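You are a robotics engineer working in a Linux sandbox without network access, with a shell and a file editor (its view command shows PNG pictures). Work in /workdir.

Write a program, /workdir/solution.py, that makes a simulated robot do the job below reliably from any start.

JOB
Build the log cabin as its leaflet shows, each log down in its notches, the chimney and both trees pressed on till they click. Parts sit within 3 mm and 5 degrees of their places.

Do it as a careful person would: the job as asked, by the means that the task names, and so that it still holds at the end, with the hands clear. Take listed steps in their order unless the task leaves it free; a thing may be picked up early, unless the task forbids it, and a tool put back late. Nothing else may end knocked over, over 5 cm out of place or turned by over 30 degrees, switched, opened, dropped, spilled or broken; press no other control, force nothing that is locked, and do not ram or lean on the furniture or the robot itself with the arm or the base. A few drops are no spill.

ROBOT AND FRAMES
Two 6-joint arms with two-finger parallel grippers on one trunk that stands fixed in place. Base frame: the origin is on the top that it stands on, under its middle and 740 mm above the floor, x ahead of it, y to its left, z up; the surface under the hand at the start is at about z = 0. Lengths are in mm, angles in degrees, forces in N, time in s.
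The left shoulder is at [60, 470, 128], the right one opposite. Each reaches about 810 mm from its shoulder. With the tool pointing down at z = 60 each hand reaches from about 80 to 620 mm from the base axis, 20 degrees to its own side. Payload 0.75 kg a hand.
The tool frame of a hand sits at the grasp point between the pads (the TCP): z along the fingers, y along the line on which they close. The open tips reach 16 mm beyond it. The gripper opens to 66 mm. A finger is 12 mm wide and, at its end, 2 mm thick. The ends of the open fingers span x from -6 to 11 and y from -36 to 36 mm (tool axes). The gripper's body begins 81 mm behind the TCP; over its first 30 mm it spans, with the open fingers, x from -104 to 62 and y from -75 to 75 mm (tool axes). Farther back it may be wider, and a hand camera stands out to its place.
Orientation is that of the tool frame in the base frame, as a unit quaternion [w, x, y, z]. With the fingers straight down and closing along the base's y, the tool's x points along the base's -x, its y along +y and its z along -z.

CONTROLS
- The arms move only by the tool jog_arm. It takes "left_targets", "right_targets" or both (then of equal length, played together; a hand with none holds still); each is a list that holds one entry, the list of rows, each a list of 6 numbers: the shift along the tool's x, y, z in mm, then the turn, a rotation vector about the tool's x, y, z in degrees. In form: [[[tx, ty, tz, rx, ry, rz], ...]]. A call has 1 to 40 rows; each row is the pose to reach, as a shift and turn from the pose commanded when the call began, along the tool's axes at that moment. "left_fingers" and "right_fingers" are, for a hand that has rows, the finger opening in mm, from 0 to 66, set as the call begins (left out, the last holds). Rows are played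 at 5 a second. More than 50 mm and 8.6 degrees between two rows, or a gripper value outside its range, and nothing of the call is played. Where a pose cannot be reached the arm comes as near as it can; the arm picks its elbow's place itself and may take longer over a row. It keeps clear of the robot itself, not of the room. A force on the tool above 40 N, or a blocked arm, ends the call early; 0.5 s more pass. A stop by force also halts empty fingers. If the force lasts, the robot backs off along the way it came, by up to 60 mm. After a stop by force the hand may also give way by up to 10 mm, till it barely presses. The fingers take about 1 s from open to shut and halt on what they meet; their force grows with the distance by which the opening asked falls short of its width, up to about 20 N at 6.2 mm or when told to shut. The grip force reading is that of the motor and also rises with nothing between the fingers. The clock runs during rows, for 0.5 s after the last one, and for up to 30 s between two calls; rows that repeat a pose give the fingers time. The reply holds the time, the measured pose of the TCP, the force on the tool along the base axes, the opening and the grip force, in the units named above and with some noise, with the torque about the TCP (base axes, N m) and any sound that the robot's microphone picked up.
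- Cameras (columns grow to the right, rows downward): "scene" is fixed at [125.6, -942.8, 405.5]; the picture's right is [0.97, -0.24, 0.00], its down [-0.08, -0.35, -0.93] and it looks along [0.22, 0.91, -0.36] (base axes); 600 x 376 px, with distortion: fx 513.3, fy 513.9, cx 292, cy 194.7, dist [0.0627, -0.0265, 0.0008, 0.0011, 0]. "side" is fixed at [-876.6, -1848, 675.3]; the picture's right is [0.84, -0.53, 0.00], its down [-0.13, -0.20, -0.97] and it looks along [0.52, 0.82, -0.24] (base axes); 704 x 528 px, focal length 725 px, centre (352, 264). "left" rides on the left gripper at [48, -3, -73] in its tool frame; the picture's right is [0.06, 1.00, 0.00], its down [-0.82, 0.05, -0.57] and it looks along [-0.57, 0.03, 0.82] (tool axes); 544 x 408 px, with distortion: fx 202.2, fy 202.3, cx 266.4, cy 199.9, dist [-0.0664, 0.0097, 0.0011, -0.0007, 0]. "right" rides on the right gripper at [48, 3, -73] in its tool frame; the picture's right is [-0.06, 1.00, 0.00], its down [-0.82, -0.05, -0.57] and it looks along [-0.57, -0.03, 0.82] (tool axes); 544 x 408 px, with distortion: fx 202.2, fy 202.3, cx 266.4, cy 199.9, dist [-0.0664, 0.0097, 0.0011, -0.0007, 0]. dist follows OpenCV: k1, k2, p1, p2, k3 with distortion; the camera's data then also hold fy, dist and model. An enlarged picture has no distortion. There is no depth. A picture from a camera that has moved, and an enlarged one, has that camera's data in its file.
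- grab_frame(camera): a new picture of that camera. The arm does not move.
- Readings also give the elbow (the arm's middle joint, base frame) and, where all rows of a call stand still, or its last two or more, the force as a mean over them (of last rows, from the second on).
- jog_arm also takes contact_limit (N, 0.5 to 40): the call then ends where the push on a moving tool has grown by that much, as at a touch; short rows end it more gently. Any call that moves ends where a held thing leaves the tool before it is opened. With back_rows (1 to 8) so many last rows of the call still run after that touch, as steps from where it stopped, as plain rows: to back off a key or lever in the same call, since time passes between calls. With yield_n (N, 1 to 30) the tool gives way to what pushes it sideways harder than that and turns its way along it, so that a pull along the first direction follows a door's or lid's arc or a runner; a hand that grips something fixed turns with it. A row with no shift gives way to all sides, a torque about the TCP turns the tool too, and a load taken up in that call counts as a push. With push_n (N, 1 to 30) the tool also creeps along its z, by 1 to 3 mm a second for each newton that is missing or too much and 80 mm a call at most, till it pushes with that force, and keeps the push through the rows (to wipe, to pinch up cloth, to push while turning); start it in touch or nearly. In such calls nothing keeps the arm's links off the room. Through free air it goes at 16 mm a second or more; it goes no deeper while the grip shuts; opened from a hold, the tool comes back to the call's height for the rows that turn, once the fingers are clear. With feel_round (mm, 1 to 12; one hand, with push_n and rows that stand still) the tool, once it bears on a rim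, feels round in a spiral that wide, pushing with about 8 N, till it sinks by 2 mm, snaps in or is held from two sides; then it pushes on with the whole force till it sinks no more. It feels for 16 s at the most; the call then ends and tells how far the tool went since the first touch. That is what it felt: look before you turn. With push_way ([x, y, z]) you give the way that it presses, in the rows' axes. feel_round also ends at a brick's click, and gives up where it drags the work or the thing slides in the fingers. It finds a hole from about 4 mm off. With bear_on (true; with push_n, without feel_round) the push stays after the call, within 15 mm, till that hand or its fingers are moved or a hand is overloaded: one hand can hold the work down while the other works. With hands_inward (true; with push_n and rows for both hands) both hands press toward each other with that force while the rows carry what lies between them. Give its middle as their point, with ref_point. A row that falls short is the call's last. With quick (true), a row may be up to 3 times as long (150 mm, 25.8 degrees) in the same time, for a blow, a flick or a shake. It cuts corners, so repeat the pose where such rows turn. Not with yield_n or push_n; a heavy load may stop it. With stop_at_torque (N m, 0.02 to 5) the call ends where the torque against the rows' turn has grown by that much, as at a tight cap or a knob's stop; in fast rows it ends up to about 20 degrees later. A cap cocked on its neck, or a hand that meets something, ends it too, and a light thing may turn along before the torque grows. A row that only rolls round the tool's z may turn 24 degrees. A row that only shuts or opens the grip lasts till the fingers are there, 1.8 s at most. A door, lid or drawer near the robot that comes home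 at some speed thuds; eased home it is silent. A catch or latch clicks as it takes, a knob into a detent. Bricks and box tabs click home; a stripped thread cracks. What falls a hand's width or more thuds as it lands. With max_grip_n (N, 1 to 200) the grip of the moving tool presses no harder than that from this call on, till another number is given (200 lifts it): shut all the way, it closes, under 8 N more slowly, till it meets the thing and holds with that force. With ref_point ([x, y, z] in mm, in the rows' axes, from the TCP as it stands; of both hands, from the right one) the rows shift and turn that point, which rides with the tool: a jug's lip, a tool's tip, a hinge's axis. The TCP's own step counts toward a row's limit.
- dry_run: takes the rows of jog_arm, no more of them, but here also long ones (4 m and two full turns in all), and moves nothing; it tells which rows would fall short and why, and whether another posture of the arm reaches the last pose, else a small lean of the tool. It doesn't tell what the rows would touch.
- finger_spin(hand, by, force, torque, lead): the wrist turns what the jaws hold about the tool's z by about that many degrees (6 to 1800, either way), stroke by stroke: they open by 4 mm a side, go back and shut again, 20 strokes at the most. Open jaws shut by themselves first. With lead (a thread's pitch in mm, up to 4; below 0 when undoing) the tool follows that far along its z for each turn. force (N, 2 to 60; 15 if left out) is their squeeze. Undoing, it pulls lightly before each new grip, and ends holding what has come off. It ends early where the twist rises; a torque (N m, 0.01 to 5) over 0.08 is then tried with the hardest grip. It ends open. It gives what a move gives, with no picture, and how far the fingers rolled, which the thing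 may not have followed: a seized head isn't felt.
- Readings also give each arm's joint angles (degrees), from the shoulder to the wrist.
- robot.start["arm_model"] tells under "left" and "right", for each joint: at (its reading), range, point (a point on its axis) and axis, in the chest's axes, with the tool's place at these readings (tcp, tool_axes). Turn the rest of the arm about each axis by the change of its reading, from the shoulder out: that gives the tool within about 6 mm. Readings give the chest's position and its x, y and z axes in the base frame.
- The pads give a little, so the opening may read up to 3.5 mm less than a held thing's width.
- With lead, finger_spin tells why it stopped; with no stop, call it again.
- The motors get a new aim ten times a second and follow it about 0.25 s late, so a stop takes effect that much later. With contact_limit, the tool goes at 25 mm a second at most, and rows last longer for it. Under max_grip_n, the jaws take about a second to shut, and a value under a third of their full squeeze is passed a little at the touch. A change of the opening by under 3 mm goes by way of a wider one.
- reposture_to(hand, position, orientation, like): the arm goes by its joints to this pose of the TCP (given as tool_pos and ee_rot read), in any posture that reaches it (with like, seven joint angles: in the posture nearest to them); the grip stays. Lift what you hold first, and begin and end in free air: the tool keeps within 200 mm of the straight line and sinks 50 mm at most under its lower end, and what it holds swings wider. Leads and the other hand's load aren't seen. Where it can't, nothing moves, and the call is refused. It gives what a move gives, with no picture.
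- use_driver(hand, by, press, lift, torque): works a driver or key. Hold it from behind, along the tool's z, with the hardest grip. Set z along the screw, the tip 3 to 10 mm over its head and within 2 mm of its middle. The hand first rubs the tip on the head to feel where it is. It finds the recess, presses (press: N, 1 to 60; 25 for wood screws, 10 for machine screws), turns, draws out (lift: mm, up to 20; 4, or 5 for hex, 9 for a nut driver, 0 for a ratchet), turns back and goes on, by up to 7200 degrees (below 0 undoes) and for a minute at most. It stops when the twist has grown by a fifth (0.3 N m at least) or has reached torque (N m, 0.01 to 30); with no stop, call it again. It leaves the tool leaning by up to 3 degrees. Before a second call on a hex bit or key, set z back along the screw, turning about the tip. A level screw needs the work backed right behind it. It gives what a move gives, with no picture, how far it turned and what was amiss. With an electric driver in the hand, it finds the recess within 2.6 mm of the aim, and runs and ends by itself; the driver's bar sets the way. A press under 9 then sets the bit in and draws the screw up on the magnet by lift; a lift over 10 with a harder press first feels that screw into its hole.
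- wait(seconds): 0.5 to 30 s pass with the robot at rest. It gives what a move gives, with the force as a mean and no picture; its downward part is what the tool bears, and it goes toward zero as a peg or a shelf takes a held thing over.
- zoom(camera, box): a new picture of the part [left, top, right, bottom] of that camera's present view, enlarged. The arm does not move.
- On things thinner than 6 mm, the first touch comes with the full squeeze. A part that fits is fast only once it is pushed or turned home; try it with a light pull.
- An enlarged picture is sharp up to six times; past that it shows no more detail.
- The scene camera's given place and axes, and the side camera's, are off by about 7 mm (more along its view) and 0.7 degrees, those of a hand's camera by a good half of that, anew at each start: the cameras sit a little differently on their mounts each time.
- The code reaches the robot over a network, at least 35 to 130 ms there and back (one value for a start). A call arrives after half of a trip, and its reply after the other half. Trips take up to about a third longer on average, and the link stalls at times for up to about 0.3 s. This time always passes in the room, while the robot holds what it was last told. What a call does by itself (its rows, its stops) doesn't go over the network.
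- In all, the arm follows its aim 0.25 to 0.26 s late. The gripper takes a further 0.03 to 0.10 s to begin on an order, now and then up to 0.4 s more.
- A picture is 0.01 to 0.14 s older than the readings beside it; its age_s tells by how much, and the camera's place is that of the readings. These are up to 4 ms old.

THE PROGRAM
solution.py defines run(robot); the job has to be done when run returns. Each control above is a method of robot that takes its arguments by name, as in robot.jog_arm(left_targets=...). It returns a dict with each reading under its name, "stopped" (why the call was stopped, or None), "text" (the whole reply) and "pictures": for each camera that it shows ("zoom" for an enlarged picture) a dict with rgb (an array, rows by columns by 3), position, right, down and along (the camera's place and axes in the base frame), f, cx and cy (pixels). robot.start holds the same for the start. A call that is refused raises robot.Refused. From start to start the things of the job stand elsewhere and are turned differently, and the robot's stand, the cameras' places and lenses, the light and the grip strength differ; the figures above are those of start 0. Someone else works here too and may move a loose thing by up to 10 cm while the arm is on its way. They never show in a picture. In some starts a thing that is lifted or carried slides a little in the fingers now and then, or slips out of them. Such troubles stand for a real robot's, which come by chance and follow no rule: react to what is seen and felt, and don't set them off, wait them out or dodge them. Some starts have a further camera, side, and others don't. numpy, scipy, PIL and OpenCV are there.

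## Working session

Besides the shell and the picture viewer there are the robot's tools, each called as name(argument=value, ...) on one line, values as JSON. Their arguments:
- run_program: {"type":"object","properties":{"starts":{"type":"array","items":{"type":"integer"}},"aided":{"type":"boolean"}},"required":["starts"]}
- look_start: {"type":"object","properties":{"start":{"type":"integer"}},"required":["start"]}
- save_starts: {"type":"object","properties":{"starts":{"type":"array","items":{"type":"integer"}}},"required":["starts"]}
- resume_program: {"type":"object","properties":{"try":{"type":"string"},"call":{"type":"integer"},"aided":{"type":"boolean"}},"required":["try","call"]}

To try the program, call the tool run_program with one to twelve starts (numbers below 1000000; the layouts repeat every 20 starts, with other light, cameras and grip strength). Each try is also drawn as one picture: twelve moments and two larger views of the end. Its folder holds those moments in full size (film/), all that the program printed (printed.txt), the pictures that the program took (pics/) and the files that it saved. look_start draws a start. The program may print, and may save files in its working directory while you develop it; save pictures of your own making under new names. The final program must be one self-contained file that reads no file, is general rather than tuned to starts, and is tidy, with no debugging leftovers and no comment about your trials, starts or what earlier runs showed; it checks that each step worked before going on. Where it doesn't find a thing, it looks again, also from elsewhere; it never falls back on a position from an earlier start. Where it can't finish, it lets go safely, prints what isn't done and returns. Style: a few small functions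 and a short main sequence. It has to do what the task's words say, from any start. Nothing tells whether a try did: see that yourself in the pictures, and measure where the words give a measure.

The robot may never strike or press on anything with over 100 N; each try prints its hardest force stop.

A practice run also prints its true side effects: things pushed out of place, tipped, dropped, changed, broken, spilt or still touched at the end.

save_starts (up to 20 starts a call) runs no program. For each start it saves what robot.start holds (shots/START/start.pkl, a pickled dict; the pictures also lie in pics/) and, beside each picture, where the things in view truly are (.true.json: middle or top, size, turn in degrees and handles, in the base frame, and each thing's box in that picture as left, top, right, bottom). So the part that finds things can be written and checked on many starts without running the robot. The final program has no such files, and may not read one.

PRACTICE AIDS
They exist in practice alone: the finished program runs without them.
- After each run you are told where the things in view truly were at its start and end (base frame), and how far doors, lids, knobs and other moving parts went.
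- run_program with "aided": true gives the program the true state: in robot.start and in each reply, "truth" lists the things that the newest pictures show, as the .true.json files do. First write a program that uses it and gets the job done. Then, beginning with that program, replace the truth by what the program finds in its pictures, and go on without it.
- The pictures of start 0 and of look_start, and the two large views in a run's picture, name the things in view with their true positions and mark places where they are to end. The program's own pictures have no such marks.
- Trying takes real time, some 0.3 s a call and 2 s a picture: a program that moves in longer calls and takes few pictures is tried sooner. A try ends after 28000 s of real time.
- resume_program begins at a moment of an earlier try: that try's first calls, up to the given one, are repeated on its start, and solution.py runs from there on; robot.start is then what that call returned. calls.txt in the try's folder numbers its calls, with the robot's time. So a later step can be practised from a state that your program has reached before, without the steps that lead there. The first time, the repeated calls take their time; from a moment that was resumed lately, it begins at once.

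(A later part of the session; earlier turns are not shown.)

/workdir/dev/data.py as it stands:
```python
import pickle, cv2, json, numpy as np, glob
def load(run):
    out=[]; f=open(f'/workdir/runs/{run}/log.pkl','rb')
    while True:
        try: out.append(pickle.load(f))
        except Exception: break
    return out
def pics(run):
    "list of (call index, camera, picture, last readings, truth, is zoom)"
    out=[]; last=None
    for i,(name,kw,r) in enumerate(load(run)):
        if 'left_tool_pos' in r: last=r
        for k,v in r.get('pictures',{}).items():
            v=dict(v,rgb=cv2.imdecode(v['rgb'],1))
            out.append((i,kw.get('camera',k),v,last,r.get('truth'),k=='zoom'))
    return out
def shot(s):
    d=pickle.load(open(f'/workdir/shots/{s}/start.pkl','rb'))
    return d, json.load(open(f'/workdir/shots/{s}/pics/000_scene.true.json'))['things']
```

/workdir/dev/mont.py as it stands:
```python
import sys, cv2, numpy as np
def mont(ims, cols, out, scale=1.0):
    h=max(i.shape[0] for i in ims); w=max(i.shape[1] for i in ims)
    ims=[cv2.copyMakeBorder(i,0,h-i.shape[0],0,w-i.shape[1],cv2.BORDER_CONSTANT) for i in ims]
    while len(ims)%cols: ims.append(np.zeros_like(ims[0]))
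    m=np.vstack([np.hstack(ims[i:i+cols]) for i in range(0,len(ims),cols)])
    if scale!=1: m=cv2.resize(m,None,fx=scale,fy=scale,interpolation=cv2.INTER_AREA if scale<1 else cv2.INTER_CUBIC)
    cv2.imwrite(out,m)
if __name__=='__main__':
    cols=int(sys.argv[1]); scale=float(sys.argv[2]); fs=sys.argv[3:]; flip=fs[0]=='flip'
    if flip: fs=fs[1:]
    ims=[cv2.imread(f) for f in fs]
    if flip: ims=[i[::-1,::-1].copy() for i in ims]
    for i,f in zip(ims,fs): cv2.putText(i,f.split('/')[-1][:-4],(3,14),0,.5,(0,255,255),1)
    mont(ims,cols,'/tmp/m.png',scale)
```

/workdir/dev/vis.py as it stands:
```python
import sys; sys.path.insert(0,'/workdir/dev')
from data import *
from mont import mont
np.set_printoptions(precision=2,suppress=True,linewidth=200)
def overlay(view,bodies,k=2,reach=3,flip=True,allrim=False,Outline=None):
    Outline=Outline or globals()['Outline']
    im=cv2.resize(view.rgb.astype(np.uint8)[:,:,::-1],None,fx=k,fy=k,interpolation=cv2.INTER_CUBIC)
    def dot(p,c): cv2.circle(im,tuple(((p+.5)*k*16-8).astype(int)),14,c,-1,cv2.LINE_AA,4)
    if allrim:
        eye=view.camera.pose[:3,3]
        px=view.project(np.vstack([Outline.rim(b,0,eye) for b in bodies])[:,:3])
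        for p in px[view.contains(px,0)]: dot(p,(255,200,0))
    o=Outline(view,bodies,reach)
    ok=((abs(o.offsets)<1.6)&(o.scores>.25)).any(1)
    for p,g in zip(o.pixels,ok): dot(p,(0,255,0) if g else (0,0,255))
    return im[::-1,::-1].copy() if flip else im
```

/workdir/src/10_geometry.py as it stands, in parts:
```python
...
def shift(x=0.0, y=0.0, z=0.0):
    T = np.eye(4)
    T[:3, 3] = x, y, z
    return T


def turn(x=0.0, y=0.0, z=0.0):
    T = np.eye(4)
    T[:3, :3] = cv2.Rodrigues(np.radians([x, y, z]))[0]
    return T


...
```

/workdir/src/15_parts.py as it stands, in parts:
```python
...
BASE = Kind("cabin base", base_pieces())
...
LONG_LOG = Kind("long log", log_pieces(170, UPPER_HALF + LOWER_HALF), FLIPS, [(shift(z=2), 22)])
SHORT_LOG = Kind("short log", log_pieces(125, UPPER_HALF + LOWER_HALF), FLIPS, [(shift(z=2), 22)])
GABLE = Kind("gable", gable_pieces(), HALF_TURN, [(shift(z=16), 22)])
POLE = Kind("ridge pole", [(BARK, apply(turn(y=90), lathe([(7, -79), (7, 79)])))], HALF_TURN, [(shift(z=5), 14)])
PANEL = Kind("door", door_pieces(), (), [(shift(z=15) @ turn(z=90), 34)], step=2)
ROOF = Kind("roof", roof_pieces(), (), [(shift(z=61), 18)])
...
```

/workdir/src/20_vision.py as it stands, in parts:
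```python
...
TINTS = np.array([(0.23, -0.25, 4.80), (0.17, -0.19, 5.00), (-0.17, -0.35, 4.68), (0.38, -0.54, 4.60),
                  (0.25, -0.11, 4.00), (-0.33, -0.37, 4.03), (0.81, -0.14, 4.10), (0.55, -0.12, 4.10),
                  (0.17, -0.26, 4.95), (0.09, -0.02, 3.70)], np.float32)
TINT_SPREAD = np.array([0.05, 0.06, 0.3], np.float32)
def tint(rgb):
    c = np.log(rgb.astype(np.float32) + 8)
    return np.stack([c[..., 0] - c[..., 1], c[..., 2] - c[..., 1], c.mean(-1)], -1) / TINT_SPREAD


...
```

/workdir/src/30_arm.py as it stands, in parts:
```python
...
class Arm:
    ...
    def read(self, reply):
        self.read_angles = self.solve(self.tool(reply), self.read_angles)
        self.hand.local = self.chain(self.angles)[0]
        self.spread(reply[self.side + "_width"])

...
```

run_program(starts=[4,5,6,7,8,9,10,11,12,13], aided=true)

```text
start 4: the program ran to its end; ended at 16 s after 12 calls; force stops 0; side effects: none; picture: runs/008_start4/film.png
truly, at the start (base frame, mm): cabin base middle [312.0, 44.0, 15.0], turned -95.0 degrees; long log middle [212.0, 335.0, 21.0], turned -96.0 degrees; long log middle [264.0, 329.0, 21.0], turned -96.0 degrees; short log middle [230.0, 514.0, 21.0], turned -96.0 degrees; short log middle [283.0, 509.0, 21.0], turned -96.0 degrees; long log middle [317.0, 324.0, 21.0], turned -96.0 degrees; long log middle [370.0, 319.0, 21.0], turned -96.0 degrees; short log middle [336.0, 503.0, 21.0], turned -96.0 degrees; short log middle [388.0, 498.0, 21.0], turned -96.0 degrees; long log middle [422.0, 313.0, 21.0], turned -96.0 degrees; long log middle [475.0, 308.0, 21.0], turned -96.0 degrees; gable middle [449.0, 491.0, 37.0], turned -96.0 degrees; gable middle [466.0, -211.0, 37.0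], turned -88.0 degrees; ridge pole middle [471.0, -381.0, 16.0], turned -88.0 degrees; cabin door panel middle [325.0, -195.0, 35.0], turned -88.0 degrees; cabin roof middle [345.0, -380.0, 46.0], turned -88.0 degrees
truly, at the end (base frame, mm): cabin base middle [312.0, 44.0, 15.0], turned -95.0 degrees; long log middle [212.0, 335.0, 21.0], turned -96.0 degrees; long log middle [264.0, 329.0, 21.0], turned -96.0 degrees; short log middle [230.0, 514.0, 21.0], turned -96.0 degrees; short log middle [283.0, 509.0, 21.0], turned -96.0 degrees; long log middle [317.0, 324.0, 21.0], turned -96.0 degrees; long log middle [370.0, 319.0, 21.0], turned -96.0 degrees; short log middle [336.0, 503.0, 21.0], turned -96.0 degrees; short log middle [388.0, 498.0, 21.0], turned -96.0 degrees; long log middle [422.0, 313.0, 21.0], turned -96.0 degrees; long log middle [475.0, 308.0, 21.0], turned -96.0 degrees; gable middle [449.0, 491.0, 37.0], turned -96.0 degrees; gable middle [466.0, -211.0, 37.0], turned -88.0 degrees; ridge pole middle [471.0, -381.0, 16.0], turned -88.0 degrees; cabin door panel middle [325.0, -195.0, 35.0], turned -88.0 degrees; cabin roof middle [345.0, -380.0, 46.0], turned -88.0 degrees
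right [32.82  2.01 83.43  0.03 94.6  32.78] [-1.8   0.2   3.    0.46  0.23 -0.11] 2.7
right [64.04 10.65 72.12  0.04 97.25 64.  ] [ 2.    2.2  -1.6   0.34  0.23 -0.11] 5.6
right [ 54.98 -21.59 107.64   0.04  93.99  54.94] [-2.8  -1.8   4.6  -0.57 -0.46  0.34] 8.2
left [24.28 -3.54 90.01  0.02 93.58 24.23] [-0.5  -0.3   0.6   0.    0.11  0.  ] 10.6
left [59.82 -0.05 85.94  0.04 94.14 59.77] [-0.2   0.5   1.9  -0.46 -0.    0.11] 13.4
left [ 44.94 -30.33 114.1    0.03  96.27  44.89] [ 1.9   0.4  -1.8   0.46 -0.11  0.  ] 15.9

start 5: the program ran to its end; ended at 15 s after 12 calls; force stops 0; side effects: none; picture: runs/008_start5/film.png
truly, at the start (base frame, mm): cabin base middle [360.0, 43.0, 15.0], turned -90.0 degrees; long log middle [217.0, 286.0, 21.0], turned -92.0 degrees; long log middle [270.0, 285.0, 21.0], turned -92.0 degrees; short log middle [222.0, 466.0, 21.0], turned -92.0 degrees; short log middle [275.0, 464.0, 21.0], turned -92.0 degrees; long log middle [323.0, 283.0, 21.0], turned -92.0 degrees; long log middle [376.0, 281.0, 21.0], turned -92.0 degrees; short log middle [328.0, 463.0, 21.0], turned -92.0 degrees; short log middle [381.0, 461.0, 21.0], turned -92.0 degrees; long log middle [429.0, 279.0, 21.0], turned -92.0 degrees; long log middle [482.0, 278.0, 21.0], turned -92.0 degrees; gable middle [442.0, 459.0, 37.0], turned -92.0 degrees; gable middle [447.0, -170.0, 37.0], turned -85.0 degrees; ridge pole middle [461.0, -339.0, 16.0], turned -85.0 degrees; cabin door panel middle [305.0, -162.0, 35.0], turned -85.0 degrees; cabin roof middle [336.0, -345.0, 46.0], turned -85.0 degrees
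truly, at the end (base frame, mm): cabin base middle [360.0, 43.0, 15.0], turned -90.0 degrees; long log middle [217.0, 286.0, 21.0], turned -92.0 degrees; long log middle [270.0, 285.0, 21.0], turned -92.0 degrees; short log middle [222.0, 466.0, 21.0], turned -92.0 degrees; short log middle [275.0, 464.0, 21.0], turned -92.0 degrees; long log middle [323.0, 283.0, 21.0], turned -92.0 degrees; long log middle [376.0, 281.0, 21.0], turned -92.0 degrees; short log middle [328.0, 463.0, 21.0], turned -92.0 degrees; short log middle [381.0, 461.0, 21.0], turned -92.0 degrees; long log middle [429.0, 279.0, 21.0], turned -92.0 degrees; long log middle [482.0, 278.0, 21.0], turned -92.0 degrees; gable middle [442.0, 459.0, 37.0], turned -92.0 degrees; gable middle [447.0, -170.0, 37.0], turned -85.0 degrees; ridge pole middle [461.0, -339.0, 16.0], turned -85.0 degrees; cabin door panel middle [305.0, -162.0, 35.0], turned -85.0 degrees; cabin roof middle [336.0, -345.0, 46.0], turned -85.0 degrees
right [32.81  2.01 83.47  0.03 94.56 32.77] [ 0.4  -0.8   2.    0.34  0.11  0.11] 2.7
right [64.03 10.63 72.18  0.05 97.21 63.99] [-0.5   0.8   0.4   0.34  0.11  0.11] 5.3
right [ 54.97 -21.6  107.67   0.04  93.95  54.93] [-2.1   0.2  -1.4  -0.8  -0.23 -0.  ] 7.8
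left [24.29 -3.55 90.03  0.02 93.55 24.25] [-0.1   0.    2.   -0.23  0.11 -0.23] 9.9
left [59.84 -0.04 85.95  0.04 94.12 59.8 ] [ 1.2  -0.1  -0.8  -0.34  0.23  0.34] 12.6
left [ 44.97 -30.33 114.11   0.03  96.25  44.93] [-2.1   2.4   1.1   0.11 -0.34 -0.  ] 15.1

start 6: the program ran to its end; ended at 15 s after 12 calls; force stops 0; side effects: none; picture: runs/008_start6/film.png
truly, at the start (base frame, mm): cabin base middle [372.0, 37.0, 15.0], turned -92.0 degrees; long log middle [215.0, 279.0, 21.0], turned -85.0 degrees; long log middle [267.0, 284.0, 21.0], turned -85.0 degrees; short log middle [199.0, 459.0, 21.0], turned -85.0 degrees; short log middle [252.0, 463.0, 21.0], turned -85.0 degrees; long log middle [320.0, 289.0, 21.0], turned -85.0 degrees; long log middle [373.0, 293.0, 21.0], turned -85.0 degrees; short log middle [304.0, 468.0, 21.0], turned -85.0 degrees; short log middle [357.0, 473.0, 21.0], turned -85.0 degrees; long log middle [426.0, 298.0, 21.0], turned -85.0 degrees; long log middle [479.0, 303.0, 21.0], turned -85.0 degrees; gable middle [418.0, 478.0, 37.0], turned -85.0 degrees; gable middle [455.0, -174.0, 37.0], turned -89.0 degrees; ridge pole middle [458.0, -344.0, 16.0], turned -89.0 degrees; cabin door panel middle [315.0, -156.0, 35.0], turned -89.0 degrees; cabin roof middle [332.0, -341.0, 46.0], turned -89.0 degrees
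truly, at the end (base frame, mm): cabin base middle [372.0, 37.0, 15.0], turned -92.0 degrees; long log middle [215.0, 279.0, 21.0], turned -85.0 degrees; long log middle [267.0, 284.0, 21.0], turned -85.0 degrees; short log middle [199.0, 459.0, 21.0], turned -85.0 degrees; short log middle [252.0, 463.0, 21.0], turned -85.0 degrees; long log middle [320.0, 289.0, 21.0], turned -85.0 degrees; long log middle [373.0, 293.0, 21.0], turned -85.0 degrees; short log middle [304.0, 468.0, 21.0], turned -85.0 degrees; short log middle [357.0, 473.0, 21.0], turned -85.0 degrees; long log middle [426.0, 298.0, 21.0], turned -85.0 degrees; long log middle [479.0, 303.0, 21.0], turned -85.0 degrees; gable middle [418.0, 478.0, 37.0], turned -85.0 degrees; gable middle [455.0, -174.0, 37.0], turned -89.0 degrees; ridge pole middle [458.0, -344.0, 16.0], turned -89.0 degrees; cabin door panel middle [315.0, -156.0, 35.0], turned -89.0 degrees; cabin roof middle [332.0, -341.0, 46.0], turned -89.0 degrees
right [32.84  2.02 83.33  0.02 94.69 32.8 ] [-1.2  -0.1   3.5   0.23  0.11 -0.11] 2.9
right [64.06 10.67 72.    0.04 97.34 64.02] [ 1.7   1.    0.3   0.46  0.23 -0.11] 5.5
right [ 55.01 -21.57 107.53   0.03  94.07  54.97] [ 0.1   0.7   1.   -0.57 -0.34  0.34] 8.0
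left [24.29 -3.56 89.94  0.02 93.66 24.24] [-0.1  -2.    2.1  -0.    0.34  0.11] 10.3
left [59.84 -0.06 85.86  0.04 94.23 59.79] [-1.1   1.4   1.   -0.46 -0.11 -0.  ] 12.9
left [ 44.96 -30.34 114.01   0.03  96.36  44.91] [ 1.1  -1.1   0.8   0.34  0.23 -0.11] 15.4

start 7: the program ran to its end; ended at 16 s after 12 calls; force stops 0; side effects: none; picture: runs/008_start7/film.png
truly, at the start (base frame, mm): cabin base middle [341.0, 39.0, 15.0], turned -96.0 degrees; long log middle [218.0, 299.0, 21.0], turned -94.0 degrees; long log middle [271.0, 296.0, 21.0], turned -94.0 degrees; short log middle [230.0, 479.0, 21.0], turned -94.0 degrees; short log middle [283.0, 475.0, 21.0], turned -94.0 degrees; long log middle [324.0, 292.0, 21.0], turned -94.0 degrees; long log middle [377.0, 289.0, 21.0], turned -94.0 degrees; short log middle [336.0, 472.0, 21.0], turned -94.0 degrees; short log middle [389.0, 469.0, 21.0], turned -94.0 degrees; long log middle [430.0, 286.0, 21.0], turned -94.0 degrees; long log middle [483.0, 282.0, 21.0], turned -94.0 degrees; gable middle [450.0, 465.0, 37.0], turned -94.0 degrees; gable middle [454.0, -190.0, 37.0], turned -88.0 degrees; ridge pole middle [460.0, -360.0, 16.0], turned -88.0 degrees; cabin door panel middle [313.0, -175.0, 35.0], turned -88.0 degrees; cabin roof middle [335.0, -359.0, 46.0], turned -88.0 degrees
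truly, at the end (base frame, mm): cabin base middle [341.0, 39.0, 15.0], turned -96.0 degrees; long log middle [218.0, 299.0, 21.0], turned -94.0 degrees; long log middle [271.0, 296.0, 21.0], turned -94.0 degrees; short log middle [230.0, 479.0, 21.0], turned -94.0 degrees; short log middle [283.0, 475.0, 21.0], turned -94.0 degrees; long log middle [324.0, 292.0, 21.0], turned -94.0 degrees; long log middle [377.0, 289.0, 21.0], turned -94.0 degrees; short log middle [336.0, 472.0, 21.0], turned -94.0 degrees; short log middle [389.0, 469.0, 21.0], turned -94.0 degrees; long log middle [430.0, 286.0, 21.0], turned -94.0 degrees; long log middle [483.0, 282.0, 21.0], turned -94.0 degrees; gable middle [450.0, 465.0, 37.0], turned -94.0 degrees; gable middle [454.0, -190.0, 37.0], turned -88.0 degrees; ridge pole middle [460.0, -360.0, 16.0], turned -88.0 degrees; cabin door panel middle [313.0, -175.0, 35.0], turned -88.0 degrees; cabin roof middle [335.0, -359.0, 46.0], turned -88.0 degrees
right [32.82  1.95 83.51  0.03 94.57 32.77] [-0.7   0.9   2.8   0.    0.46 -0.11] 2.9
right [64.06 10.59 72.21  0.04 97.21 64.02] [-0.1  -0.    0.8   0.57 -0.23  0.  ] 5.7
right [ 55.   -21.64 107.68   0.04  93.98  54.96] [ 1.4  -0.2   1.3  -0.46  0.11 -0.11] 8.3
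left [24.33 -3.57 90.05  0.02 93.57 24.28] [-0.8   1.8   1.7  -0.34  0.11 -0.11] 10.5
left [59.87 -0.04 85.93  0.04 94.14 59.83] [ 1.4  -1.4   0.8  -0.46  0.34  0.11] 13.2
left [ 45.03 -30.34 114.1    0.04  96.27  44.99] [ 0.    0.2   0.1   0.46 -0.34  0.11] 15.8

start 8: the program ran to its end; ended at 16 s after 12 calls; force stops 0; side effects: none; picture: runs/008_start8/film.png
truly, at the start (base frame, mm): cabin base middle [354.0, 39.0, 15.0], turned -95.0 degrees; long log middle [212.0, 287.0, 21.0], turned -90.0 degrees; long log middle [265.0, 287.0, 21.0], turned -90.0 degrees; short log middle [213.0, 467.0, 21.0], turned -90.0 degrees; short log middle [266.0, 467.0, 21.0], turned -90.0 degrees; long log middle [318.0, 286.0, 21.0], turned -90.0 degrees; long log middle [371.0, 286.0, 21.0], turned -90.0 degrees; short log middle [319.0, 466.0, 21.0], turned -90.0 degrees; short log middle [372.0, 466.0, 21.0], turned -90.0 degrees; long log middle [424.0, 286.0, 21.0], turned -90.0 degrees; long log middle [477.0, 286.0, 21.0], turned -90.0 degrees; gable middle [433.0, 466.0, 37.0], turned -90.0 degrees; gable middle [474.0, -193.0, 37.0], turned -90.0 degrees; ridge pole middle [475.0, -363.0, 16.0], turned -90.0 degrees; cabin door panel middle [334.0, -174.0, 35.0], turned -90.0 degrees; cabin roof middle [350.0, -359.0, 46.0], turned -90.0 degrees
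truly, at the end (base frame, mm): cabin base middle [354.0, 39.0, 15.0], turned -95.0 degrees; long log middle [212.0, 287.0, 21.0], turned -90.0 degrees; long log middle [265.0, 287.0, 21.0], turned -90.0 degrees; short log middle [213.0, 467.0, 21.0], turned -90.0 degrees; short log middle [266.0, 467.0, 21.0], turned -90.0 degrees; long log middle [318.0, 286.0, 21.0], turned -90.0 degrees; long log middle [371.0, 286.0, 21.0], turned -90.0 degrees; short log middle [319.0, 466.0, 21.0], turned -90.0 degrees; short log middle [372.0, 466.0, 21.0], turned -90.0 degrees; long log middle [424.0, 286.0, 21.0], turned -90.0 degrees; long log middle [477.0, 286.0, 21.0], turned -90.0 degrees; gable middle [433.0, 466.0, 37.0], turned -90.0 degrees; gable middle [474.0, -193.0, 37.0], turned -90.0 degrees; ridge pole middle [475.0, -363.0, 16.0], turned -90.0 degrees; cabin door panel middle [334.0, -174.0, 35.0], turned -90.0 degrees; cabin roof middle [350.0, -359.0, 46.0], turned -90.0 degrees
right [32.81  1.97 83.46  0.03 94.61 32.76] [-2.6   1.5   4.8   0.34  0.23 -0.34] 2.7
right [64.04 10.61 72.16  0.04 97.25 64.  ] [ 2.1  -1.1  -1.6   0.23  0.11  0.34] 5.5
right [ 54.98 -21.63 107.64   0.04  94.01  54.93] [ 0.7   0.1   2.7  -0.34 -0.23  0.11] 8.2
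left [24.31 -3.55 90.01  0.02 93.58 24.27] [-1.   -2.    2.6  -0.11  0.23  0.11] 10.8
left [59.85 -0.03 85.9   0.04 94.15 59.82] [ 3.   -2.8  -0.9  -0.23  0.34  0.  ] 13.5
left [ 45.   -30.33 114.08   0.03  96.28  44.96] [-0.3   5.2  -0.5   0.11 -0.23 -0.11] 16.1

start 9: the program ran to its end; ended at 15 s after 12 calls; force stops 0; side effects: none; picture: runs/008_start9/film.png
truly, at the start (base frame, mm): cabin base middle [343.0, 45.0, 15.0], turned -91.0 degrees; long log middle [205.0, 268.0, 21.0], turned -89.0 degrees; long log middle [258.0, 268.0, 21.0], turned -89.0 degrees; short log middle [203.0, 448.0, 21.0], turned -89.0 degrees; short log middle [256.0, 448.0, 21.0], turned -89.0 degrees; long log middle [311.0, 269.0, 21.0], turned -89.0 degrees; long log middle [364.0, 270.0, 21.0], turned -89.0 degrees; short log middle [309.0, 449.0, 21.0], turned -89.0 degrees; short log middle [362.0, 450.0, 21.0], turned -89.0 degrees; long log middle [417.0, 270.0, 21.0], turned -89.0 degrees; long log middle [470.0, 271.0, 21.0], turned -89.0 degrees; gable middle [423.0, 450.0, 37.0], turned -89.0 degrees; gable middle [472.0, -201.0, 37.0], turned -94.0 degrees; ridge pole middle [460.0, -371.0, 16.0], turned -94.0 degrees; cabin door panel middle [333.0, -171.0, 35.0], turned -94.0 degrees; cabin roof middle [336.0, -357.0, 46.0], turned -94.0 degrees
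truly, at the end (base frame, mm): cabin base middle [343.0, 45.0, 15.0], turned -91.0 degrees; long log middle [205.0, 268.0, 21.0], turned -89.0 degrees; long log middle [258.0, 268.0, 21.0], turned -89.0 degrees; short log middle [203.0, 448.0, 21.0], turned -89.0 degrees; short log middle [256.0, 448.0, 21.0], turned -89.0 degrees; long log middle [311.0, 269.0, 21.0], turned -89.0 degrees; long log middle [364.0, 270.0, 21.0], turned -89.0 degrees; short log middle [309.0, 449.0, 21.0], turned -89.0 degrees; short log middle [362.0, 450.0, 21.0], turned -89.0 degrees; long log middle [417.0, 270.0, 21.0], turned -89.0 degrees; long log middle [470.0, 271.0, 21.0], turned -89.0 degrees; gable middle [423.0, 450.0, 37.0], turned -89.0 degrees; gable middle [472.0, -201.0, 37.0], turned -94.0 degrees; ridge pole middle [460.0, -371.0, 16.0], turned -94.0 degrees; cabin door panel middle [333.0, -171.0, 35.0], turned -94.0 degrees; cabin roof middle [336.0, -357.0, 46.0], turned -94.0 degrees
right [32.84  1.97 83.44  0.03 94.63 32.79] [-1.2  -0.    1.6   0.23  0.11 -0.11] 2.7
right [64.07 10.63 72.12  0.04 97.28 64.03] [ 0.6  -0.    2.1   0.46  0.23 -0.  ] 5.3
right [ 55.03 -21.61 107.62   0.04  94.03  54.99] [-0.9   0.7  -1.   -0.34 -0.   -0.  ] 7.8
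left [24.32 -3.59 90.03  0.02 93.59 24.28] [-1.2  -0.9   2.3   0.11  0.46  0.11] 10.1
left [59.88 -0.06 85.92  0.04 94.16 59.84] [ 1.    1.7   0.3  -0.46 -0.23 -0.23] 12.7
left [ 45.03 -30.37 114.08   0.03  96.31  44.99] [-0.4  -1.4   0.5   0.11  0.34  0.  ] 15.2

start 10: the program ran to its end; ended at 15 s after 12 calls; force stops 0; side effects: none; picture: runs/008_start10/film.png
truly, at the start (base frame, mm): cabin base middle [308.0, 52.0, 15.0], turned -93.0 degrees; long log middle [207.0, 317.0, 21.0], turned -93.0 degrees; long log middle [260.0, 314.0, 21.0], turned -93.0 degrees; short log middle [216.0, 497.0, 21.0], turned -93.0 degrees; short log middle [269.0, 494.0, 21.0], turned -93.0 degrees; long log middle [313.0, 312.0, 21.0], turned -93.0 degrees; long log middle [366.0, 309.0, 21.0], turned -93.0 degrees; short log middle [322.0, 491.0, 21.0], turned -93.0 degrees; short log middle [375.0, 489.0, 21.0], turned -93.0 degrees; long log middle [419.0, 307.0, 21.0], turned -93.0 degrees; long log middle [472.0, 304.0, 21.0], turned -93.0 degrees; gable middle [436.0, 486.0, 37.0], turned -93.0 degrees; gable middle [490.0, -215.0, 37.0], turned -90.0 degrees; ridge pole middle [491.0, -385.0, 16.0], turned -90.0 degrees; cabin door panel middle [350.0, -196.0, 35.0], turned -90.0 degrees; cabin roof middle [366.0, -381.0, 46.0], turned -90.0 degrees
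truly, at the end (base frame, mm): cabin base middle [308.0, 52.0, 15.0], turned -93.0 degrees; long log middle [207.0, 317.0, 21.0], turned -93.0 degrees; long log middle [260.0, 314.0, 21.0], turned -93.0 degrees; short log middle [216.0, 497.0, 21.0], turned -93.0 degrees; short log middle [269.0, 494.0, 21.0], turned -93.0 degrees; long log middle [313.0, 312.0, 21.0], turned -93.0 degrees; long log middle [366.0, 309.0, 21.0], turned -93.0 degrees; short log middle [322.0, 491.0, 21.0], turned -93.0 degrees; short log middle [375.0, 489.0, 21.0], turned -93.0 degrees; long log middle [419.0, 307.0, 21.0], turned -93.0 degrees; long log middle [472.0, 304.0, 21.0], turned -93.0 degrees; gable middle [436.0, 486.0, 37.0], turned -93.0 degrees; gable middle [490.0, -215.0, 37.0], turned -90.0 degrees; ridge pole middle [491.0, -385.0, 16.0], turned -90.0 degrees; cabin door panel middle [350.0, -196.0, 35.0], turned -90.0 degrees; cabin roof middle [366.0, -381.0, 46.0], turned -90.0 degrees
right [32.84  1.98 83.43  0.02 94.63 32.8 ] [-0.7   2.4   2.1   0.23  0.34  0.  ] 2.7
right [64.07 10.64 72.1   0.04 97.28 64.03] [ 0.1  -2.4   1.    0.46 -0.   -0.11] 5.4
right [ 55.03 -21.6  107.61   0.04  94.02  54.98] [ 1.   -0.3   1.2  -0.57 -0.46 -0.  ] 7.9
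left [24.28 -3.58 90.03  0.02 93.59 24.24] [-0.6  -1.6   2.6  -0.    0.23 -0.11] 9.9
left [59.85 -0.07 85.93  0.04 94.16 59.8 ] [ 0.4   3.    0.8  -0.46  0.34  0.  ] 12.7
left [ 44.97 -30.36 114.09   0.03  96.3   44.93] [ 0.3   0.5   0.1   0.23 -0.46  0.11] 15.2

start 11: the program ran to its end; ended at 15 s after 12 calls; force stops 0; side effects: none; picture: runs/008_start11/film.png
truly, at the start (base frame, mm): cabin base middle [282.0, 35.0, 15.0], turned -84.0 degrees; long log middle [237.0, 275.0, 21.0], turned -90.0 degrees; long log middle [290.0, 275.0, 21.0], turned -90.0 degrees; short log middle [237.0, 455.0, 21.0], turned -90.0 degrees; short log middle [290.0, 455.0, 21.0], turned -90.0 degrees; long log middle [343.0, 275.0, 21.0], turned -90.0 degrees; long log middle [396.0, 275.0, 21.0], turned -90.0 degrees; short log middle [343.0, 455.0, 21.0], turned -90.0 degrees; short log middle [396.0, 455.0, 21.0], turned -90.0 degrees; long log middle [449.0, 275.0, 21.0], turned -90.0 degrees; long log middle [502.0, 275.0, 21.0], turned -90.0 degrees; gable middle [457.0, 455.0, 37.0], turned -90.0 degrees; gable middle [476.0, -237.0, 37.0], turned -95.0 degrees; ridge pole middle [462.0, -406.0, 16.0], turned -95.0 degrees; cabin door panel middle [338.0, -205.0, 35.0], turned -95.0 degrees; cabin roof middle [338.0, -391.0, 46.0], turned -95.0 degrees
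truly, at the end (base frame, mm): cabin base middle [282.0, 35.0, 15.0], turned -84.0 degrees; long log middle [237.0, 275.0, 21.0], turned -90.0 degrees; long log middle [290.0, 275.0, 21.0], turned -90.0 degrees; short log middle [237.0, 455.0, 21.0], turned -90.0 degrees; short log middle [290.0, 455.0, 21.0], turned -90.0 degrees; long log middle [343.0, 275.0, 21.0], turned -90.0 degrees; long log middle [396.0, 275.0, 21.0], turned -90.0 degrees; short log middle [343.0, 455.0, 21.0], turned -90.0 degrees; short log middle [396.0, 455.0, 21.0], turned -90.0 degrees; long log middle [449.0, 275.0, 21.0], turned -90.0 degrees; long log middle [502.0, 275.0, 21.0], turned -90.0 degrees; gable middle [457.0, 455.0, 37.0], turned -90.0 degrees; gable middle [476.0, -237.0, 37.0], turned -95.0 degrees; ridge pole middle [462.0, -406.0, 16.0], turned -95.0 degrees; cabin door panel middle [338.0, -205.0, 35.0], turned -95.0 degrees; cabin roof middle [338.0, -391.0, 46.0], turned -95.0 degrees
right [32.82  1.99 83.44  0.02 94.61 32.78] [ 0.5  -0.1   1.4   0.34 -0.   -0.11] 2.5
right [64.05 10.64 72.12  0.04 97.26 64.01] [-0.7  -0.6   0.9   0.11  0.46 -0.  ] 5.2
right [ 55.   -21.61 107.62   0.03  94.01  54.96] [ 0.3   1.1   0.3  -0.23 -0.34  0.23] 7.7
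left [24.28 -3.57 90.05  0.01 93.57 24.23] [ 0.4  -1.2  -0.8   0.   -0.11  0.23] 9.5
left [59.84 -0.07 85.96  0.04 94.13 59.8 ] [-0.8   0.8   1.8  -0.46  0.46 -0.23] 12.2
left [ 44.96 -30.36 114.12   0.03  96.28  44.92] [-0.4   1.2   0.8   0.23 -0.23  0.11] 14.8

start 12: the program ran to its end; ended at 15 s after 12 calls; force stops 0; side effects: none; picture: runs/008_start12/film.png
truly, at the start (base frame, mm): cabin base middle [328.0, 31.0, 15.0], turned -88.0 degrees; long log middle [214.0, 267.0, 21.0], turned -92.0 degrees; long log middle [267.0, 265.0, 21.0], turned -92.0 degrees; short log middle [222.0, 447.0, 21.0], turned -92.0 degrees; short log middle [275.0, 445.0, 21.0], turned -92.0 degrees; long log middle [320.0, 263.0, 21.0], turned -92.0 degrees; long log middle [373.0, 261.0, 21.0], turned -92.0 degrees; short log middle [327.0, 443.0, 21.0], turned -92.0 degrees; short log middle [380.0, 441.0, 21.0], turned -92.0 degrees; long log middle [426.0, 258.0, 21.0], turned -92.0 degrees; long log middle [479.0, 256.0, 21.0], turned -92.0 degrees; gable middle [441.0, 438.0, 37.0], turned -92.0 degrees; gable middle [471.0, -246.0, 37.0], turned -100.0 degrees; ridge pole middle [442.0, -413.0, 16.0], turned -100.0 degrees; cabin door panel middle [336.0, -202.0, 35.0], turned -100.0 degrees; cabin roof middle [320.0, -387.0, 46.0], turned -100.0 degrees
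truly, at the end (base frame, mm): cabin base middle [328.0, 31.0, 15.0], turned -88.0 degrees; long log middle [214.0, 267.0, 21.0], turned -92.0 degrees; long log middle [267.0, 265.0, 21.0], turned -92.0 degrees; short log middle [222.0, 447.0, 21.0], turned -92.0 degrees; short log middle [275.0, 445.0, 21.0], turned -92.0 degrees; long log middle [320.0, 263.0, 21.0], turned -92.0 degrees; long log middle [373.0, 261.0, 21.0], turned -92.0 degrees; short log middle [327.0, 443.0, 21.0], turned -92.0 degrees; short log middle [380.0, 441.0, 21.0], turned -92.0 degrees; long log middle [426.0, 258.0, 21.0], turned -92.0 degrees; long log middle [479.0, 256.0, 21.0], turned -92.0 degrees; gable middle [441.0, 438.0, 37.0], turned -92.0 degrees; gable middle [471.0, -246.0, 37.0], turned -100.0 degrees; ridge pole middle [442.0, -413.0, 16.0], turned -100.0 degrees; cabin door panel middle [336.0, -202.0, 35.0], turned -100.0 degrees; cabin roof middle [320.0, -387.0, 46.0], turned -100.0 degrees
right [32.82  2.   83.42  0.03 94.62 32.77] [-0.6   0.2   2.4   0.23  0.23 -0.  ] 2.9
right [64.04 10.63 72.13  0.04 97.27 64.01] [ 0.9   0.6   1.4   0.69  0.34 -0.  ] 5.5
right [ 54.98 -21.6  107.62   0.04  94.01  54.94] [-1.1   1.1   0.9  -0.69 -0.23 -0.  ] 7.9
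left [24.31 -3.55 90.    0.02 93.6  24.26] [ 0.5  -3.4   1.6  -0.11  0.23  0.23] 10.2
left [59.84 -0.03 85.89  0.04 94.17 59.8 ] [-0.8   2.2   0.   -0.23  0.34  0.23] 12.8
left [ 44.99 -30.32 114.07   0.03  96.29  44.95] [ 2.    0.3  -0.1  -0.   -0.11 -0.34] 15.2

start 13: the program ran to its end; ended at 16 s after 12 calls; force stops 0; side effects: none; picture: runs/008_start13/film.png
truly, at the start (base frame, mm): cabin base middle [326.0, 33.0, 15.0], turned -86.0 degrees; long log middle [216.0, 308.0, 21.0], turned -88.0 degrees; long log middle [269.0, 309.0, 21.0], turned -88.0 degrees; short log middle [210.0, 487.0, 21.0], turned -88.0 degrees; short log middle [263.0, 489.0, 21.0], turned -88.0 degrees; long log middle [322.0, 311.0, 21.0], turned -88.0 degrees; long log middle [375.0, 313.0, 21.0], turned -88.0 degrees; short log middle [316.0, 491.0, 21.0], turned -88.0 degrees; short log middle [369.0, 493.0, 21.0], turned -88.0 degrees; long log middle [428.0, 314.0, 21.0], turned -88.0 degrees; long log middle [481.0, 316.0, 21.0], turned -88.0 degrees; gable middle [430.0, 495.0, 37.0], turned -88.0 degrees; gable middle [459.0, -177.0, 37.0], turned -87.0 degrees; ridge pole middle [467.0, -347.0, 16.0], turned -87.0 degrees; cabin door panel middle [318.0, -164.0, 35.0], turned -87.0 degrees; cabin roof middle [342.0, -348.0, 46.0], turned -87.0 degrees
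truly, at the end (base frame, mm): cabin base middle [326.0, 33.0, 15.0], turned -86.0 degrees; long log middle [216.0, 308.0, 21.0], turned -88.0 degrees; long log middle [269.0, 309.0, 21.0], turned -88.0 degrees; short log middle [210.0, 487.0, 21.0], turned -88.0 degrees; short log middle [263.0, 489.0, 21.0], turned -88.0 degrees; long log middle [322.0, 311.0, 21.0], turned -88.0 degrees; long log middle [375.0, 313.0, 21.0], turned -88.0 degrees; short log middle [316.0, 491.0, 21.0], turned -88.0 degrees; short log middle [369.0, 493.0, 21.0], turned -88.0 degrees; long log middle [428.0, 314.0, 21.0], turned -88.0 degrees; long log middle [481.0, 316.0, 21.0], turned -88.0 degrees; gable middle [430.0, 495.0, 37.0], turned -88.0 degrees; gable middle [459.0, -177.0, 37.0], turned -87.0 degrees; ridge pole middle [467.0, -347.0, 16.0], turned -87.0 degrees; cabin door panel middle [318.0, -164.0, 35.0], turned -87.0 degrees; cabin roof middle [342.0, -348.0, 46.0], turned -87.0 degrees
right [32.81  1.96 83.46  0.03 94.61 32.76] [ 1.   -0.4   0.7   0.11  0.23  0.  ] 3.1
right [64.05 10.6  72.16  0.04 97.26 64.01] [ 0.3  -0.1  -0.4   0.34  0.11 -0.  ] 5.8
right [ 55.   -21.63 107.64   0.04  94.02  54.95] [ 0.4   1.3   3.1  -0.34 -0.11 -0.23] 8.4
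left [24.31 -3.57 90.03  0.02 93.58 24.27] [ 0.4  -0.3   0.7  -0.23  0.    0.  ] 10.5
left [59.86 -0.04 85.91  0.04 94.15 59.83] [-0.1   1.9   2.5  -0.11  0.34 -0.23] 13.2
left [ 45.01 -30.35 114.09   0.03  96.29  44.98] [-1.5  -2.7   0.6  -0.11 -0.11  0.23] 15.7
```

```bash
cd /workdir && cat > dev/lib.py <<'E'
import glob,sys,time
sys.path.insert(0,'/workdir/dev')
for _f in sorted(glob.glob('/workdir/src/*.py')): exec(compile(open(_f).read(),_f,'exec'))
exec(open('/workdir/dev/vis.py').read())
KIND={'cabin base':(BASE,-15),'long log':(LONG_LOG,0),'short log':(SHORT_LOG,0),'gable':(GABLE,-15.5),'ridge pole':(POLE,0),'cabin door panel':(PANEL,0),'cabin roof':(ROOF,-37.2)}
def true_pose(t): return shift(*t['centre'])@turn(z=t['yaw'])@shift(z=KIND[t['name']][1])
def dec(r):
    r=dict(r); r['pictures']={k:dict(v,rgb=cv2.imdecode(v['rgb'],1)) for k,v in r.get('pictures',{}).items()}; return r
E
cat > /tmp/c1.py <<'E'
exec(open('/workdir/dev/lib.py').read())
PAL=np.array([(120,120,120),(200,200,200),(0,200,0),(0,140,255),(255,0,0),(0,90,0),(0,0,255),(255,0,255),(255,255,255),(0,0,0)],np.uint8)
C=TINTS/TINT_SPREAD
ims=[]
for s in (4,5,7,9):
    P=pics(f'008_start{s}')
    for i,c,v,last,tr,z in [p for p in P if p[0]>0][2:3]+[p for p in P if p[0]>0][5:6]:
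        t=tint(cv2.GaussianBlur(v['rgb'].astype(np.float32),(0,0),0.7))
        smp=t[:200:6,::6].reshape(-1,3)
        off=np.zeros(3)
        for it in range(10):
            d=((smp[:,None]-off-C)**2).sum(-1); k=d.argmin(1); off=np.median(smp-C[k],0)
        print(s,c,off)
        lab=((t[:,:,None]-off-C)**2).sum(-1).argmin(-1)
        ims+=[v['rgb'][::-1,::-1,::-1][130:],PAL[lab][::-1,::-1][130:]]
mont(ims,4,'/tmp/m.png',0.9)
E
OMP_NUM_THREADS=1 python3 /tmp/c1.py
```

```text
4 right [-0.54  0.98  0.31]
4 left [-0.66  1.06 -0.11]
5 right [ 0.87 -0.67 -0.17]
5 left [-0.11  0.08 -0.05]
7 right [-0.46 -0.16  0.07]
7 left [-0.51  0.29  0.74]
9 right [0.01 0.21 0.11]
9 left [-0.7   0.79  0.7 ]
```

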